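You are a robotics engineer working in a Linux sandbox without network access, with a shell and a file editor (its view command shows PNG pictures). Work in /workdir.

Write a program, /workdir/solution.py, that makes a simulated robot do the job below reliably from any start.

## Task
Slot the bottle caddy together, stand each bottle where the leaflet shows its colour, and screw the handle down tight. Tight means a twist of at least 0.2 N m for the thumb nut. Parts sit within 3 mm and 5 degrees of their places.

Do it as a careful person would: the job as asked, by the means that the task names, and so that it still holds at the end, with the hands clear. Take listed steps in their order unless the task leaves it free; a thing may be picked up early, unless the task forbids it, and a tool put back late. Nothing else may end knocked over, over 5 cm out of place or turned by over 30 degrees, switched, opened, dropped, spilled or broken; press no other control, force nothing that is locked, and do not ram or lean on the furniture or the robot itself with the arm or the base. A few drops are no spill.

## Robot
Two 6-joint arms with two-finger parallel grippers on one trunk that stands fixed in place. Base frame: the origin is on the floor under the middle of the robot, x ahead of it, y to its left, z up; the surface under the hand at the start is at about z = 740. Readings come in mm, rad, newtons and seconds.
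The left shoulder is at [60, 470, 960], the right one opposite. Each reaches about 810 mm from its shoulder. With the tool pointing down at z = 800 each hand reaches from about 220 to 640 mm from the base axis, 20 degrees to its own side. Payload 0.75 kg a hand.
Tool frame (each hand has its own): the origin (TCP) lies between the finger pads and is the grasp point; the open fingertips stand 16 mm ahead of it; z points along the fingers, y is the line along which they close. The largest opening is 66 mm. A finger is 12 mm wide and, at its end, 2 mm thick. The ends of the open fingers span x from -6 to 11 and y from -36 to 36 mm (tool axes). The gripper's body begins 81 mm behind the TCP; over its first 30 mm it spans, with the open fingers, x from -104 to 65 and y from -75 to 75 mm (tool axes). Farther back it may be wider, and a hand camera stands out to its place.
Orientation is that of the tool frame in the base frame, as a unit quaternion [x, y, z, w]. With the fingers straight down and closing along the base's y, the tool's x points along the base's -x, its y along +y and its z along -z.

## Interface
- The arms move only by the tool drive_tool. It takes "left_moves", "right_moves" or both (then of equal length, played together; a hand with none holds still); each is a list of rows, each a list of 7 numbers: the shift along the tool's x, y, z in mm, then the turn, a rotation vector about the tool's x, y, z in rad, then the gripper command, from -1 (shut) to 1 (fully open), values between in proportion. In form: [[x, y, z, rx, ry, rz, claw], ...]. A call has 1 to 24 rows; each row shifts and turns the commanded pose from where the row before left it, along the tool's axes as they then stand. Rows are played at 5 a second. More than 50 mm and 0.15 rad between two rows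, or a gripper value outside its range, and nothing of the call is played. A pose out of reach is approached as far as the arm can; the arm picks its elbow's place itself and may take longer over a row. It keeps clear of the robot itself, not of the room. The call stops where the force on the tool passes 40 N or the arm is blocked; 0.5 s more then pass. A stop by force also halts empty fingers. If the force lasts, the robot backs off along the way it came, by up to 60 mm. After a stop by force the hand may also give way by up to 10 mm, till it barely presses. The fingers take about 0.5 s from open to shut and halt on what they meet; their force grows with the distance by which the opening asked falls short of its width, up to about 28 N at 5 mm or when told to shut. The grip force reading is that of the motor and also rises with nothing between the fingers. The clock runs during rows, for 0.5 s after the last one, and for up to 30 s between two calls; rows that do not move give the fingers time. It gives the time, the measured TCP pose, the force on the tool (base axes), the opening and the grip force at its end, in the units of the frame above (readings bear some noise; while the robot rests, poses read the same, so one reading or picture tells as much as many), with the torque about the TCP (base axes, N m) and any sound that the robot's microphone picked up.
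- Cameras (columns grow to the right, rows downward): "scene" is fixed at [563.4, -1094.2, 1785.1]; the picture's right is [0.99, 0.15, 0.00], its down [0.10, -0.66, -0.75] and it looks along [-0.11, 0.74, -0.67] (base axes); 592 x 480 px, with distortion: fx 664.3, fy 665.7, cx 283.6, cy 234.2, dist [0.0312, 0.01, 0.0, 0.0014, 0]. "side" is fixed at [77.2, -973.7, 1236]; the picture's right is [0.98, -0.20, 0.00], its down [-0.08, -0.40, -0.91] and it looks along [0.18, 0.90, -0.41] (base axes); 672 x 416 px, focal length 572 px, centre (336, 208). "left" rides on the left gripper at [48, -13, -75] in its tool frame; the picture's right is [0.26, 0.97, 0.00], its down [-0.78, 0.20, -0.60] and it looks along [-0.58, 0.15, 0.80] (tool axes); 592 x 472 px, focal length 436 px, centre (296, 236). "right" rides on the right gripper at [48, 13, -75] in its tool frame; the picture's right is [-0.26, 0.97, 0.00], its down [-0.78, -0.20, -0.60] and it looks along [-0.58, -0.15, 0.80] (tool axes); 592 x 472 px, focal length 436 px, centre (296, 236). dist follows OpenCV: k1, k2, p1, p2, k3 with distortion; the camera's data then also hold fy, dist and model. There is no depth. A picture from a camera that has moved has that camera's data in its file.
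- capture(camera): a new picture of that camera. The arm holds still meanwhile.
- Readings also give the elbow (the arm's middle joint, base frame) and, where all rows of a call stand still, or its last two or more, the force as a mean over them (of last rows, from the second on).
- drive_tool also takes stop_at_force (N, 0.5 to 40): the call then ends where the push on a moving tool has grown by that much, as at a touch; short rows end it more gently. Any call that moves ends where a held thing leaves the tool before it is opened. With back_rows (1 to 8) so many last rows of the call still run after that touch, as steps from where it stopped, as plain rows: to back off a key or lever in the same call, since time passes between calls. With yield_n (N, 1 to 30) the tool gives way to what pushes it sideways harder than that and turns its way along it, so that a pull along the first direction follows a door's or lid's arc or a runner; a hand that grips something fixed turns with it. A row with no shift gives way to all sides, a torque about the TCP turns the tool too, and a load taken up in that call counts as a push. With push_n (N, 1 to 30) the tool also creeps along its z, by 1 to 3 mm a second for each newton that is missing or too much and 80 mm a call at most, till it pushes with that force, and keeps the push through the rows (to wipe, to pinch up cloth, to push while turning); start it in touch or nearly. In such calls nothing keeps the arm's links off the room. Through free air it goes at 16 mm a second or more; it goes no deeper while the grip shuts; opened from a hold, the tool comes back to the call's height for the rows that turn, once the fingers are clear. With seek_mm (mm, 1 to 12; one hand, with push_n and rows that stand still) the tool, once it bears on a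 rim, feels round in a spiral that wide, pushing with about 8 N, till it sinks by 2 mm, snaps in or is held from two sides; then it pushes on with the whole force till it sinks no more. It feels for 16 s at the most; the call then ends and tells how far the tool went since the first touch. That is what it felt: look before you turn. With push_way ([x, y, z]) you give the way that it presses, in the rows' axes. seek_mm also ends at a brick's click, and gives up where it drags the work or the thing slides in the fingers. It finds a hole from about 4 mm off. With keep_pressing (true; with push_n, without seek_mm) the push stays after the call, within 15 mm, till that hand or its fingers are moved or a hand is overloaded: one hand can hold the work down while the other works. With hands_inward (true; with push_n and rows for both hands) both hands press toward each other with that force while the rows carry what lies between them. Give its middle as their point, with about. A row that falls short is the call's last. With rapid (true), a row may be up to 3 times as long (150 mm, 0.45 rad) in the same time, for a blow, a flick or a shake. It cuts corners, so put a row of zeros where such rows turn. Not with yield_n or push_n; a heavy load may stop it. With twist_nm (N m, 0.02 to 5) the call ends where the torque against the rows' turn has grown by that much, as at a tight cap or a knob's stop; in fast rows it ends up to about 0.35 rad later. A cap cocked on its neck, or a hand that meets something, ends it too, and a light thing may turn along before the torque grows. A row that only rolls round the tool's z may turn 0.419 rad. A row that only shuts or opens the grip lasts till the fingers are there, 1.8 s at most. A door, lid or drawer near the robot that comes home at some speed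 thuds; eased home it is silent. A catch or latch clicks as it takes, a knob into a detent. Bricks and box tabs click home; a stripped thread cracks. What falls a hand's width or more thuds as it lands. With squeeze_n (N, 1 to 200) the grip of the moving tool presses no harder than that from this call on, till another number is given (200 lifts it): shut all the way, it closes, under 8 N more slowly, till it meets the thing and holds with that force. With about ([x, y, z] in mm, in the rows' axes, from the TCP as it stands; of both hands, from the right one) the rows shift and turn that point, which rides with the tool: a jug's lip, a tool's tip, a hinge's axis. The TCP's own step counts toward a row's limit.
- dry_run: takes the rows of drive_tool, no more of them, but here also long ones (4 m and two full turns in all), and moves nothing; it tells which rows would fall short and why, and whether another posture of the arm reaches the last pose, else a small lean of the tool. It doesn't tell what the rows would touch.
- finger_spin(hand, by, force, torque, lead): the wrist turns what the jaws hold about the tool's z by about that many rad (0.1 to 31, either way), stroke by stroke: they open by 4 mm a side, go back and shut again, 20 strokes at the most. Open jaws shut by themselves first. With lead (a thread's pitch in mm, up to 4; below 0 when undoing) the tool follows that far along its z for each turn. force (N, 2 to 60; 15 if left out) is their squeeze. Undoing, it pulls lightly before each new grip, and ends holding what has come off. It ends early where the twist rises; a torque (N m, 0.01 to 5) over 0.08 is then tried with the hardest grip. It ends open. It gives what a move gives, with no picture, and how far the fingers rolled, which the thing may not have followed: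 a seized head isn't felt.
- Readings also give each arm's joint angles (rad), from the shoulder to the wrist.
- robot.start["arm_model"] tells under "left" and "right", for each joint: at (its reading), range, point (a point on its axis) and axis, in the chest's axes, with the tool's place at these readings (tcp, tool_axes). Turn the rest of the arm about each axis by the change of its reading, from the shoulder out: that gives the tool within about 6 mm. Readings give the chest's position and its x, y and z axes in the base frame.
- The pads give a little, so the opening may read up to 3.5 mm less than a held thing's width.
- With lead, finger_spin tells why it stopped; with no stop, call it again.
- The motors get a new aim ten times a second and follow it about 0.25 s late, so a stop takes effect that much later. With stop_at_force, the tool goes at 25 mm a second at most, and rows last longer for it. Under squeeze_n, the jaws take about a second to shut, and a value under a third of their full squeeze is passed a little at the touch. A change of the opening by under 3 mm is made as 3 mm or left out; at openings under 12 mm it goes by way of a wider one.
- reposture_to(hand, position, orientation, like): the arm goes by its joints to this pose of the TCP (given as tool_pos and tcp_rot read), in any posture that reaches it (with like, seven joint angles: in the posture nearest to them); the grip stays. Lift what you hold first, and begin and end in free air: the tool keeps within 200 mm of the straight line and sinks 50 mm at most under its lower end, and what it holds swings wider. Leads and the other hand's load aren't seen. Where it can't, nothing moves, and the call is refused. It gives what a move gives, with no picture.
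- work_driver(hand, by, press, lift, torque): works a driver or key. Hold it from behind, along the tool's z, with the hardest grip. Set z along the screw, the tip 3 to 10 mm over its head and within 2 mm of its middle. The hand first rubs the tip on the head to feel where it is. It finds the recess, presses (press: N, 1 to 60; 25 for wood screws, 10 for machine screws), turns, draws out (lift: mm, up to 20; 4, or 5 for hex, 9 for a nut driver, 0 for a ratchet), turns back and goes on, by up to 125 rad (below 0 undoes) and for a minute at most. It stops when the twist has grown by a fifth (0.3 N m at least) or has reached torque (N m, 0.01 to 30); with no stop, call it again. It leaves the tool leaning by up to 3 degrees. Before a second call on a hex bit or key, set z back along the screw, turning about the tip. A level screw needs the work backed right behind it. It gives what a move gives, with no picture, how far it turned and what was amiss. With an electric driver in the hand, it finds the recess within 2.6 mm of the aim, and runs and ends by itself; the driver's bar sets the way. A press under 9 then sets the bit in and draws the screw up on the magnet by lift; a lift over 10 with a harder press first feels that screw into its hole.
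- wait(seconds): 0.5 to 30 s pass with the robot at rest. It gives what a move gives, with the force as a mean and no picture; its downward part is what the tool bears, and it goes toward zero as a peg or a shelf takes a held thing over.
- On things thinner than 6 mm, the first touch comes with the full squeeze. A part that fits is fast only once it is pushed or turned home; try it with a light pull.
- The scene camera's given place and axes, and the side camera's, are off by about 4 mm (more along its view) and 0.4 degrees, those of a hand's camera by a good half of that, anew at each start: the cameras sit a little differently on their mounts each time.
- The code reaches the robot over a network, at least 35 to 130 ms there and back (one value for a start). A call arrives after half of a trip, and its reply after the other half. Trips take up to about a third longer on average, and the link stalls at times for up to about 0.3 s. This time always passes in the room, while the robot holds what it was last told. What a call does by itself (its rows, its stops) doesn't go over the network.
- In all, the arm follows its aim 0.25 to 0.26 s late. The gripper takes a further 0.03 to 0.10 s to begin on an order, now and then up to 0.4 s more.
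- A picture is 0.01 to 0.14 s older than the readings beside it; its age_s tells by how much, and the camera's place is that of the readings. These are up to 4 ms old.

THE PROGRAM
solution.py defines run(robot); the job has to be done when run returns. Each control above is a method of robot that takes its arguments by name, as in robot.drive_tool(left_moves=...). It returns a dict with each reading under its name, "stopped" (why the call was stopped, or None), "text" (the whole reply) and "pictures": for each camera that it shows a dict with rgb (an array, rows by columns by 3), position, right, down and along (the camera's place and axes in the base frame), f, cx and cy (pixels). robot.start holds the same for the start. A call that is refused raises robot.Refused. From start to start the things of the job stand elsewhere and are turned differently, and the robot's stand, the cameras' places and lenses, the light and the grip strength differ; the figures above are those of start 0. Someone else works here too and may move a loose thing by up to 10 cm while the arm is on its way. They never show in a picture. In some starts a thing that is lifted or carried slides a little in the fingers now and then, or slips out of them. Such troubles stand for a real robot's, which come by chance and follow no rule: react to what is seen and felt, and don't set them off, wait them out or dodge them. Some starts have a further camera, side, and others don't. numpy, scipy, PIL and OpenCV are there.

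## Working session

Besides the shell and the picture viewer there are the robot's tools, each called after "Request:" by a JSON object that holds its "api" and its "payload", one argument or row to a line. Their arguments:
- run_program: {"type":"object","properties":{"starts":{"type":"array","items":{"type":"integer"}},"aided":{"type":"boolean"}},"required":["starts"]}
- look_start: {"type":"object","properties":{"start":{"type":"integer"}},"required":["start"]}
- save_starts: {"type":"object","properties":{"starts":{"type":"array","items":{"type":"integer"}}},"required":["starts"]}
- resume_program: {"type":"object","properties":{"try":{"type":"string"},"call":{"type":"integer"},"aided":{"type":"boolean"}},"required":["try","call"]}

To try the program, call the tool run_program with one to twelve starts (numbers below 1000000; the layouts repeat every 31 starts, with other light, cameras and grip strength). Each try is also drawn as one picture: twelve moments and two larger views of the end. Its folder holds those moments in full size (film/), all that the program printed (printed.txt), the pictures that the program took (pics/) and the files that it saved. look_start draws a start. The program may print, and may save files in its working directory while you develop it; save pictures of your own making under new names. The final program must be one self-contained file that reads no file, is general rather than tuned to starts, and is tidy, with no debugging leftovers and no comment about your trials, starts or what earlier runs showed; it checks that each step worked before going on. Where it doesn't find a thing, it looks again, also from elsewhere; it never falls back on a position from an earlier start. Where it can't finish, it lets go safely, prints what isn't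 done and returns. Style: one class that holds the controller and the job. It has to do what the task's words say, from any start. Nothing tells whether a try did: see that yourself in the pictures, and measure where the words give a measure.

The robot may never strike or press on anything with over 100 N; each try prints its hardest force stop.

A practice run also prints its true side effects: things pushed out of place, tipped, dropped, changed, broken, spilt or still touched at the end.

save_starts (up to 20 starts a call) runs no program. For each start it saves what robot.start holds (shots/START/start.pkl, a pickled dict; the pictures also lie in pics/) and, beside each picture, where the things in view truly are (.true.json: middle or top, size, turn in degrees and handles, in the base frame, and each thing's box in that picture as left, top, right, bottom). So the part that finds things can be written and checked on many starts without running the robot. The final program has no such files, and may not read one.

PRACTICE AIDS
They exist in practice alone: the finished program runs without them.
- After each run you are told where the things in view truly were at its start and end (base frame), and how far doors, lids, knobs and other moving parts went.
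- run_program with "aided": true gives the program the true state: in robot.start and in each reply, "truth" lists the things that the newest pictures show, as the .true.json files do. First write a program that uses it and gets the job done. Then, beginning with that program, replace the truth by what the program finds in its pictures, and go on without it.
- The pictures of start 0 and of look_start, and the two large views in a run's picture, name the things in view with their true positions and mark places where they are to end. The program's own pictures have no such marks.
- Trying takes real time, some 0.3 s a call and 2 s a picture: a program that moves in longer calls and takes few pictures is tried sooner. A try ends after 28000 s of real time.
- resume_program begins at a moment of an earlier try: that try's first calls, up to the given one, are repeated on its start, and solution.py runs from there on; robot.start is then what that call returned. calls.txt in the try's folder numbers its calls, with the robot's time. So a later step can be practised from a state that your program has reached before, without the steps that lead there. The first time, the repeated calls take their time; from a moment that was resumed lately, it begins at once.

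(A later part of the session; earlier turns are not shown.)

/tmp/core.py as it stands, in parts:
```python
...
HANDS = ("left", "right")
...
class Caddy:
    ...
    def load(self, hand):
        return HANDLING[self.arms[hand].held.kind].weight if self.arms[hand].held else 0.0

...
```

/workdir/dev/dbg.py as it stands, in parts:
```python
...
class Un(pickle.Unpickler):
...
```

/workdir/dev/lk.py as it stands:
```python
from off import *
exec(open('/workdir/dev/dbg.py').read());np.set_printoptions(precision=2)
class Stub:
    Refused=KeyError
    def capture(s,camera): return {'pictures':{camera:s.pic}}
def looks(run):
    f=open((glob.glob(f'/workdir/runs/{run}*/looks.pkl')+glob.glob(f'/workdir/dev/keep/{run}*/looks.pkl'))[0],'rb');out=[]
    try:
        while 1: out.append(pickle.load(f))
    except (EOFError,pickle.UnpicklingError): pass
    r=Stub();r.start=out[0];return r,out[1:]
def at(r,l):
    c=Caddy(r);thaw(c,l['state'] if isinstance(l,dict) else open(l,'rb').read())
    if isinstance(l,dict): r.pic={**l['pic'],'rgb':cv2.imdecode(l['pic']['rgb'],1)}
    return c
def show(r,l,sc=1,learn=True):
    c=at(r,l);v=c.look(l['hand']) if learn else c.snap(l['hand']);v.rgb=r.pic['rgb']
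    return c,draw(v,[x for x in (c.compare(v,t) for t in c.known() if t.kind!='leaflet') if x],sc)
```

```bash
cd /workdir/dev && sed -n 84,170p ../src/b_shapes.py | cut -c1-165; cat > /tmp/t.py <<'E'
from lk import *
for run in ('031_start94','031_start96','031_start101','031_start115','031_start103'):
    r,L=looks(run);mx=collections.Counter()
    for i,l in enumerate(L):
        d=Un(io.BytesIO(zlib.decompress(l['state']))).load()
        for t in d['things']:
            k=t.kind+('' if t.parent is None else '@'+(t.parent if t.parent in HANDS else t.parent.kind)[:1])
            if t.misses>mx[k]: mx[k]=t.misses
    print(run,dict(mx))
E
./py /tmp/t.py
```

```text
FEET, FLOOR, CLEAT_TOP, WALL_TOP, THREAD_TOP, STUD_TOP, STUD_X = 3.3, 11.3, 75.8, 165.0, 185.6, 188.0, 111.0
CELL, BOARD_HEIGHT, HANDLE_HEIGHT, NUT_HEIGHT = 68.0, 62.0, 14.5, 14.0
STAND_PITCH, STAND_FLOOR = 38.0, 8.0
BOARDS = ("middle", "side", "cross")
BOTTLES = {"cider": "yellow", "bitter": "red", "ginger": "blue"}
ROUND = (*BOTTLES, "nut")
# The caps in the leaflet's view from above, row by row, in the frame of the sheet's lower edge.
DOTS = np.array([(0.5 * up, y, 1 + 0.866 * up) for up in (61, 32) for y in (-99, -128, -157)])


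def frame_shape():
    pieces = [box(-117, 117, -82, 82, FEET, FLOOR)]
    gable = [(-82, FLOOR), (82, FLOOR), (82, CLEAT_TOP), (18, WALL_TOP), (-18, WALL_TOP), (-82, CLEAT_TOP)]
    for end in (-1, 1):
        pieces.append(prism(gable, 0, end * 105, end * 117))
        for side, (a, b) in product((-1, 1), ((3.4, CELL - 3.4), (CELL + 3.4, 82))):
            cleat = np.vstack([box(99, 105, a, b, FLOOR, CLEAT_TOP - 4),
                               box(101.1, 105, a + 2.5, b - 2.5, CLEAT_TOP, CLEAT_TOP)[:4]])
            pieces.append(cleat * [end, side, 1])
    studs = [(end * STUD_X, 0, [(2.9, WALL_TOP), (2.9, STUD_TOP - 4), (2.2, STUD_TOP)]) for end in (-1, 1)]
    return painted(solid(pieces, studs, grain=14), ("wood", 0, WALL_TOP))


def board_shape(kind):
    """A board with its origin under its middle. Cross boards are slotted from below, others from above."""
    cross = kind == "cross"
    half, slots = (81.8, (-CELL, 0, CELL)) if cross else (104.4, (-CELL / 2, CELL / 2))
    cuts = [-half, *(slot + way * 3.65 for slot in slots for way in (-1, 1)), half]
    outlines = [[(a + 2.4, 62), (b - 2.4, 62), (b, 59.3), (b, 30.6), (a, 30.6), (a, 59.3)]
                for a, b in zip(cuts[::2], cuts[1::2])]
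    outlines.append([(-half, 30.6), (half, 30.6), (half, 2.6), (half - 2.4, 0), (2.4 - half, 0), (-half, 2.6)])
    pieces = [prism([(x, BOARD_HEIGHT - z if cross else z) for x, z in outline], 1, -3, 3) for outline in outlines]
    return painted(solid(pieces), ({"cross": "brown", "side": "green", "middle": "wood"}[kind], 40, 60))


def stand_shape():
    ribs = [box(-70, 70, k * STAND_PITCH + side * 3.75, k * STAND_PITCH + side * 9.75, STAND_FLOOR, 22)
            for k in range(-2, 3) for side in (-1, 1)]
    return painted(solid([box(-70, 70, -92, 92, 0, STAND_FLOOR), *ribs], grain=25), ("brown", 4, 23))


def bottle_shape(kind):
    core = [(25.5, 0), (27.8, 4), (28, 88), (24, 101), (14.5, 117), (12, 128), (12, 138.4), (14.9, 138.4),
            (13.4, 143.7), (12, 144.9)]
    rims = [(0, 0, 27.9, 3.4), (0, 0, 15, 138.4), (0, 0, 13.5, 143.8), (0, 0, 12.1, 145)]
    shape, heights = solid([], [(0, 0, core)], rims, 2.4, 9), np.r_[4:86:3, 86:126, 126:137:2]
    glass = PchipInterpolator([4, 84, 92, 98, 104, 110, 116, 122, 128, 137],
                              [27.9, 28.3, 27.2, 26.1, 23, 19.6, 16.2, 14, 13.2, 12.4])
    shape.outline = np.c_[np.zeros((len(heights), 2)), glass(heights), heights, -glass(heights, 1)]
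    return painted(shape, (BOTTLES[kind], 139, 146), (kind, 80, 115), halo=ring(0, 0, 27, 141, 12))


@cache
def shape_of(kind):
    if kind in BOTTLES:
        return bottle_shape(kind)
    if kind in BOARDS:
        return board_shape(kind)
    if kind == "handle":
        holes = [(end * STUD_X, 0, 3.7, z) for end in (-1, 1) for z in (0, HANDLE_HEIGHT)]
        halo = np.array(list(product(range(-110, 111, 44), (-30, 30), [7])))
        return painted(solid([box(-124, 124, -12, 12, 0, HANDLE_HEIGHT)], rims=holes), ("wood", 1, 16), halo=halo)
    if kind == "nut":
        rims = [(0, 0, 11.95, NUT_HEIGHT), (0, 0, 3.25, NUT_HEIGHT), (0, 0, 13, 12.8), (0, 0, 13, 5.2)]
        shape = solid([], [(0, 0, [(7, 0), (7, 5.2), (12.9, 5.2), (12.9, 12.8), (11.9, NUT_HEIGHT)])], rims, 1.5, 6)
        shape.outline = shape.outline[shape.outline[:, 4] == 0]
        return painted(shape, ("brass", 5, 15), halo=ring(0, 0, 26, 9, 12))
    if kind == "leaflet":
        return solid([prism([(0, 0), (150, 263), (153, 261), (3, 0)], 1, -210, 210)], step=6, grain=40)
    if kind == "room":
        housings = [box(-20, 148, side * 382, side * 558, 833, 995) for side in (-1, 1)]
        return solid([box(-200, 175, -800, 800, 500, 835), *housings], step=2000, grain=500)
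    if kind == "table":
        return solid([box(0, 1000, -900, 900, 500, TABLE - 4)], step=2000, grain=500)
    if kind == "berth":
        return solid([box(-117, 117, -82, 82, 0, 1)], step=5, grain=9)
    return {"frame": frame_shape, "stand": stand_shape}[kind]()


def joined(parts):
    """One shape of several that have flat faces, each given with its pose."""
    whole = solid([carry(at, hull) for shape, at in parts for hull in shape.hulls], step=4, grain=40)
    whole.paints = [(name, carry(at, points[:20])) for shape, at in parts for name, points in shape.paints]
    return whole


031_start94 {'stand': 1, 'cross@s': 1, 'middle@f': 1, 'side@f': 6, 'frame': 1, 'cider@f': 1, 'cross@f': 1, 'bitter@f': 1}
031_start96 {'nut': 1, 'cross@s': 1, 'side@f': 3, 'frame': 1, 'cider@f': 1, 'bitter@f': 1}
031_start101 {'nut': 3, 'ginger': 1, 'side@f': 6, 'cross@f': 4, 'cider@f': 1, 'bitter@f': 1, 'handle@l': 1}
031_start115 {'middle@f': 1, 'bitter': 3, 'cider@f': 1, 'frame': 1, 'nut': 1}
031_start103 {'cross@s': 1, 'middle@f': 9, 'bitter': 1, 'cider@f': 1, 'side@f': 1, 'bitter@f': 2}
```

```bash
cd /workdir/dev && cat fake.py | cut -c1-220; ./py top.py "[5,9,10,13,15,18,26,27,28]"
```

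```text
"""kinematic rehearsal of the planner on true layouts"""
from off import *
import traceback
LEAF=pickle.load(open('leaf.pkl','rb')) if os.path.exists('leaf.pkl') else {}
FRONT=pickle.load(open('front.pkl','rb'));FRONT[7]=[-1,0,215];FRONT[25]=[-1,0,215]
class Fake(Caddy):
    def __init__(s,start,things,leaf=None):
        s.layout=start;s.q=None;s.log=[];s.n=collections.Counter();s.trail=[]
        Caddy.__init__(s,Replay(start));s.q={h:s.arms[h].goal for h in HANDS};s.w={h:66. for h in HANDS};s.truth=things;s.leaf=leaf
    def joints(s,h): return Caddy.joints(s,h) if s.q is None else s.q[h]
    def width(s,h): return s.w[h]
    def synchronise(s,h): s.arms[h].synced=True
    def follow(s,h,path,push=None,**o):
        s.q[h]=s.arms[h].goal=path[-1];s.n['rows']+=len(path);s.n['calls']+=1
        if min(map(slack,path))<-.03: s.log.append(f'!slack{min(map(slack,path)):.2f}')
        return True
    def set_claw(s,h,w): s.w[h]=w or s.wanted
    def take_hold(s,h,t,g): s.wanted=HANDLING[t.kind].width;return Caddy.take_hold(s,h,t,g)
    def look(s,h): s.n['pics']+=1;return SimpleNamespace(hand=h,seen=s.known())
    def survey(s):
        [s.rest(h) for h in sorted(HANDS,key=lambda h:s.tool(h)[0,3])];seed(s,s.truth);s.cells=['blue','yellow','red','red','yellow','blue']
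        H=s.where(s.known('handle')[0]);s.anchor(s.leaflet,None,s.leaf[0] if s.leaf is not None else pose(max(720,H[0,3]+90),350,740),0)
        s.table=s.leaf[1] if s.leaf is not None else s.guess_table();s.start={t.slot:s.where(t) for t in s.things}
    def guess_table(s):
        feet=np.vstack([carry(s.where(t),t.shape.corners[t.shape.corners[:,2]<12]) for t in s.known()])[:,:2]
        n=min((np.array([np.cos(a),np.sin(a)]) for a in np.arange(168,193)*DEG),key=lambda n:(feet@n).max()-feet.mean(0)@n)
        return np.array([np.array(FRONT[s.layout])+[0,0,12],[0,1,-620],[0,-1,-max(560,-feet[:,1].min())],[1,0,-850]])
    def screw(s,h,nut): s.let_go(h,'nut');return True
    def pick(s,p): s.log.append(f"{p.thing.kind[:3]}{p.hand[0].upper()}{np.degrees(np.arccos(-p.grip[2,2])):.0f}:{p.cost:.0f}");return Caddy.pick(s,p)
    def park(s,t,*a): s.log.append('P');return Caddy.park(s,t,*a)
    def face(s,*a,**k):
        if not V: return False
        ok=Caddy.face(s,*a,**k)
        if not ok: s.log.append('(blind)')
        return ok
    def drag(s,h,g,path):
        Caddy.drag(s,h,g,path);F=s.where(s.frame);s.log.append(f'D{h[0].upper()}({F[0,3]:.0f},{F[1,3]:.0f},{heading(F)/DEG%180:.0f})')
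def one(st,things=None):
    c=Fake(st%31,things or TRUTH[st],LEAF.get(st%31));t0=time.time();res='ok'
    try: c.survey();c.seats=c.make_seats();c.assemble()
    except RuntimeError as e: res='FAIL '+str(e)+' @'+'/'.join(f.name for f in traceback.extract_tb(e.__traceback__)[2:] )
    F=c.start[c.frame.slot];c.log=[x for x in c.log if x[0] in 'PD!(' or int(x.split(':')[1])>(13 if 'cro' in x else 10)];print(st,f'{time.time()-t0:.0f}s ({F[0,3]:.0f},{F[1,3]:.0f},{heading(F)/DEG%180:.0f})',' '.join(c.
V=0
if __name__=='__main__':
    V=len(sys.argv)>2
    for st in eval(sys.argv[1]): one(st)
```

View /workdir/view/a.png

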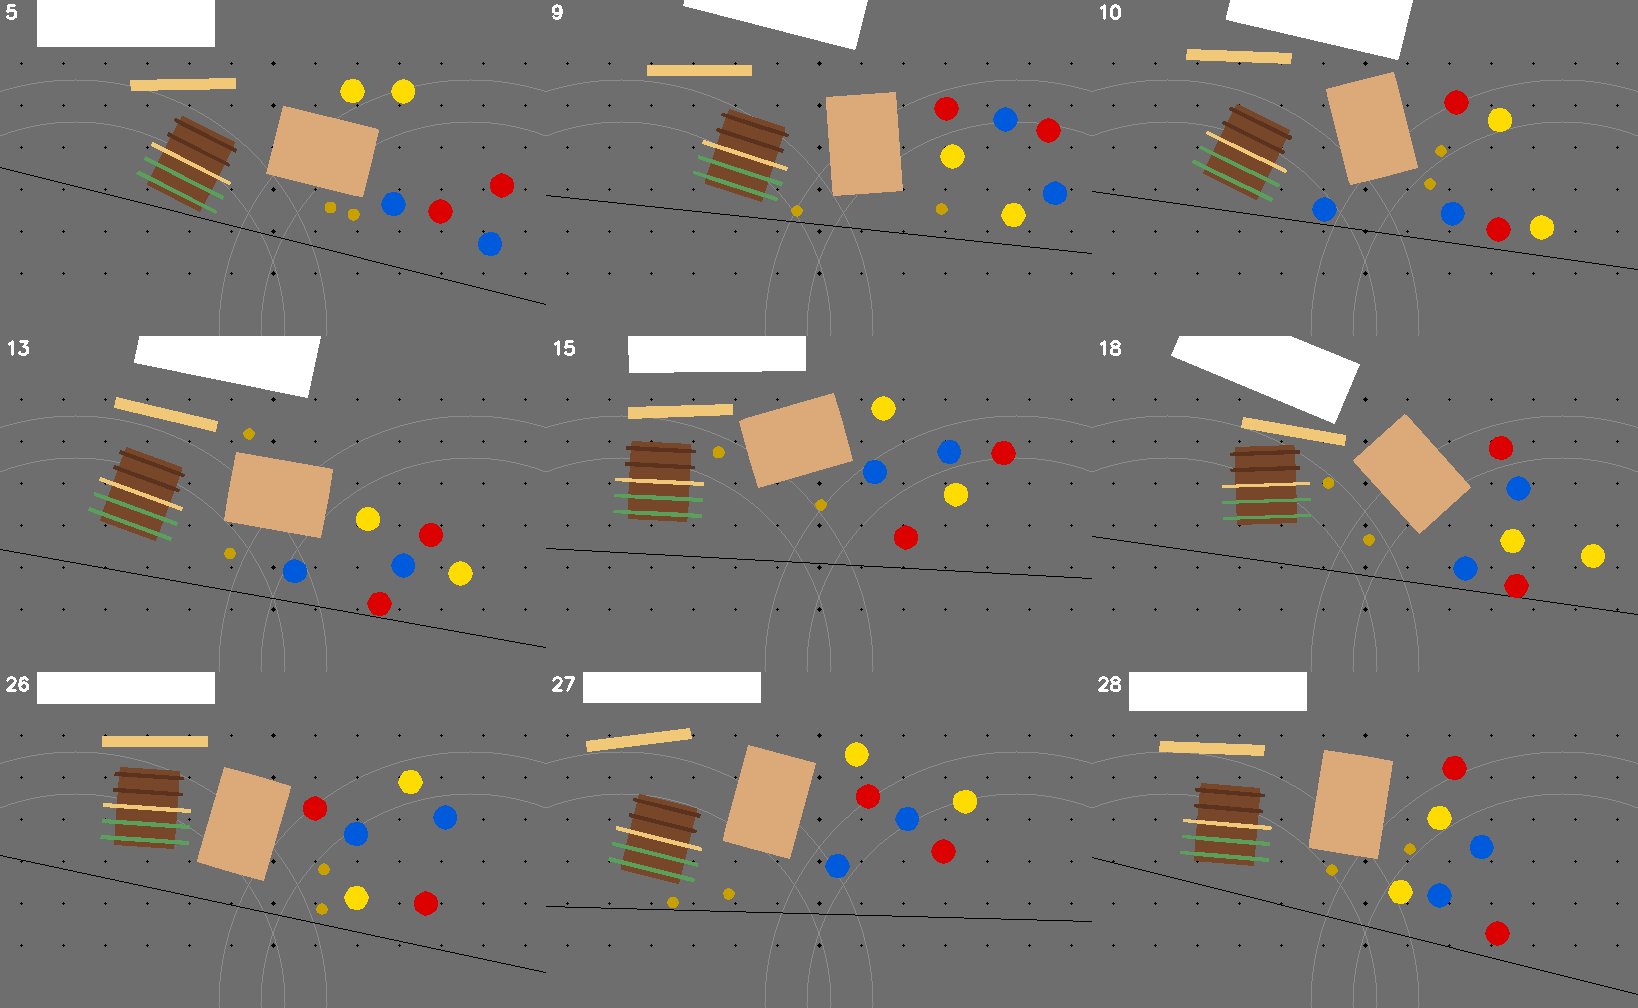

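```bash
cd /workdir/dev && cp -r ../src src_bak2 && sed -n 28,108p ../src/a_geometry.py | grep -v '^$' | cut -c1-150; grep -n "def clearance" -A22 ../src/b_shapes.py | cut -c1-150
```

```text
OPENING = 66.0
DEG = np.pi / 180
UP = np.array([0.0, 0, 1])
# ---------------------------------------------------------------- poses and kinematics
def pose(x=0.0, y=0.0, z=0.0, yaw=0.0, pitch=0.0, roll=0.0):
    """The pose at a place, turned about z, then about its own y, then about its own x."""
    (cz, cy, cx), (sz, sy, sx) = np.cos([yaw, pitch, roll]), np.sin([yaw, pitch, roll])
    return np.array([[cz * cy, cz * sy * sx - sz * cx, cz * sy * cx + sz * sx, x],
                     [sz * cy, sz * sy * sx + cz * cx, sz * sy * cx - cz * sx, y],
                     [-sy, cy * sx, cy * cx, z],
                     [0, 0, 0, 1]])
def pose_of(turn, place):
    out = np.eye(4)
    out[:3, :3], out[:3, 3] = turn, place
    return out
def step_pose(step):
    """The pose after a shift step[:3] and a turn by the rotation vector step[3:]."""
    return pose_of(Rotation.from_rotvec(step[3:]).as_matrix(), step[:3])
def step_between(first, second):
    change = inv(first) @ second
    return np.r_[change[:3, 3], Rotation.from_matrix(change[:3, :3]).as_rotvec()]
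def stride(first, second):
    step = step_between(first, second)
    return max(norm(step[:3]), 300 * norm(step[3:]))
def blend(first, second, part):
    return first @ step_pose(step_between(first, second) * part)
def raised(at, height):
    return pose(z=height) @ at
def carry(at, points):
    return np.asarray(points) @ at[:3, :3].T + at[:3, 3]
def heading(at):
    return np.arctan2(at[1, 0], at[0, 0])
def tilt(at):
    return np.arccos(np.clip(at[2, 2], -1, 1))
def wrap(angle, period=2 * np.pi):
    return (angle + period / 2) % period - period / 2
def unit(vectors):
    return vectors / (norm(vectors, axis=-1, keepdims=True) + 1e-12)
def adjoint(at):
    """Takes a small step in a pose's own axes to a twist about the origin."""
    turn = at[:3, :3]
    return np.block([[turn, np.cross(at[:3, 3], turn.T).T], [np.zeros((3, 3)), turn]])
def pointing(yaw, lean=0.0, roll=0.0):
    """A tool that points down with its camera facing yaw, its fingers leaning that way by lean."""
    return pose(yaw=yaw, pitch=-lean, roll=roll) @ pose(pitch=np.pi)
def shoulder(hand):
    return pose(60, 470 * SIDE[hand], 960)
def links(root, q):
227:def clearance(parts, obstacles, enough=50.0):
228-    """The least distance, up to enough, from parts (shape, pose) to obstacles (shape, pose, allowance)."""
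229-    middles = np.array([carry(at, shape.middle) for shape, at in parts])
230-    radii = np.array([shape.radius for shape, _ in parts])
231-    feelers = [carry(at, shape.feelers) for shape, at in parts]
232-    least = enough
233-    for shape, at, allowance in obstacles:
234-        local = (middles - at[:3, 3]) @ at[:3, :3]
235-        gaps = norm(np.maximum(np.maximum(shape.low - local, local - shape.high), 0), axis=1) - radii
236-        for index in np.nonzero(gaps - allowance < least)[0]:
237-            gap = distance(shape, at, feelers[index], least + allowance)
238-            if gap < 20:
239-                gap = distance(*parts[index], carry(at, shape.corners), gap)
240-            least = gap - allowance
241-    return least
242-
243-
```

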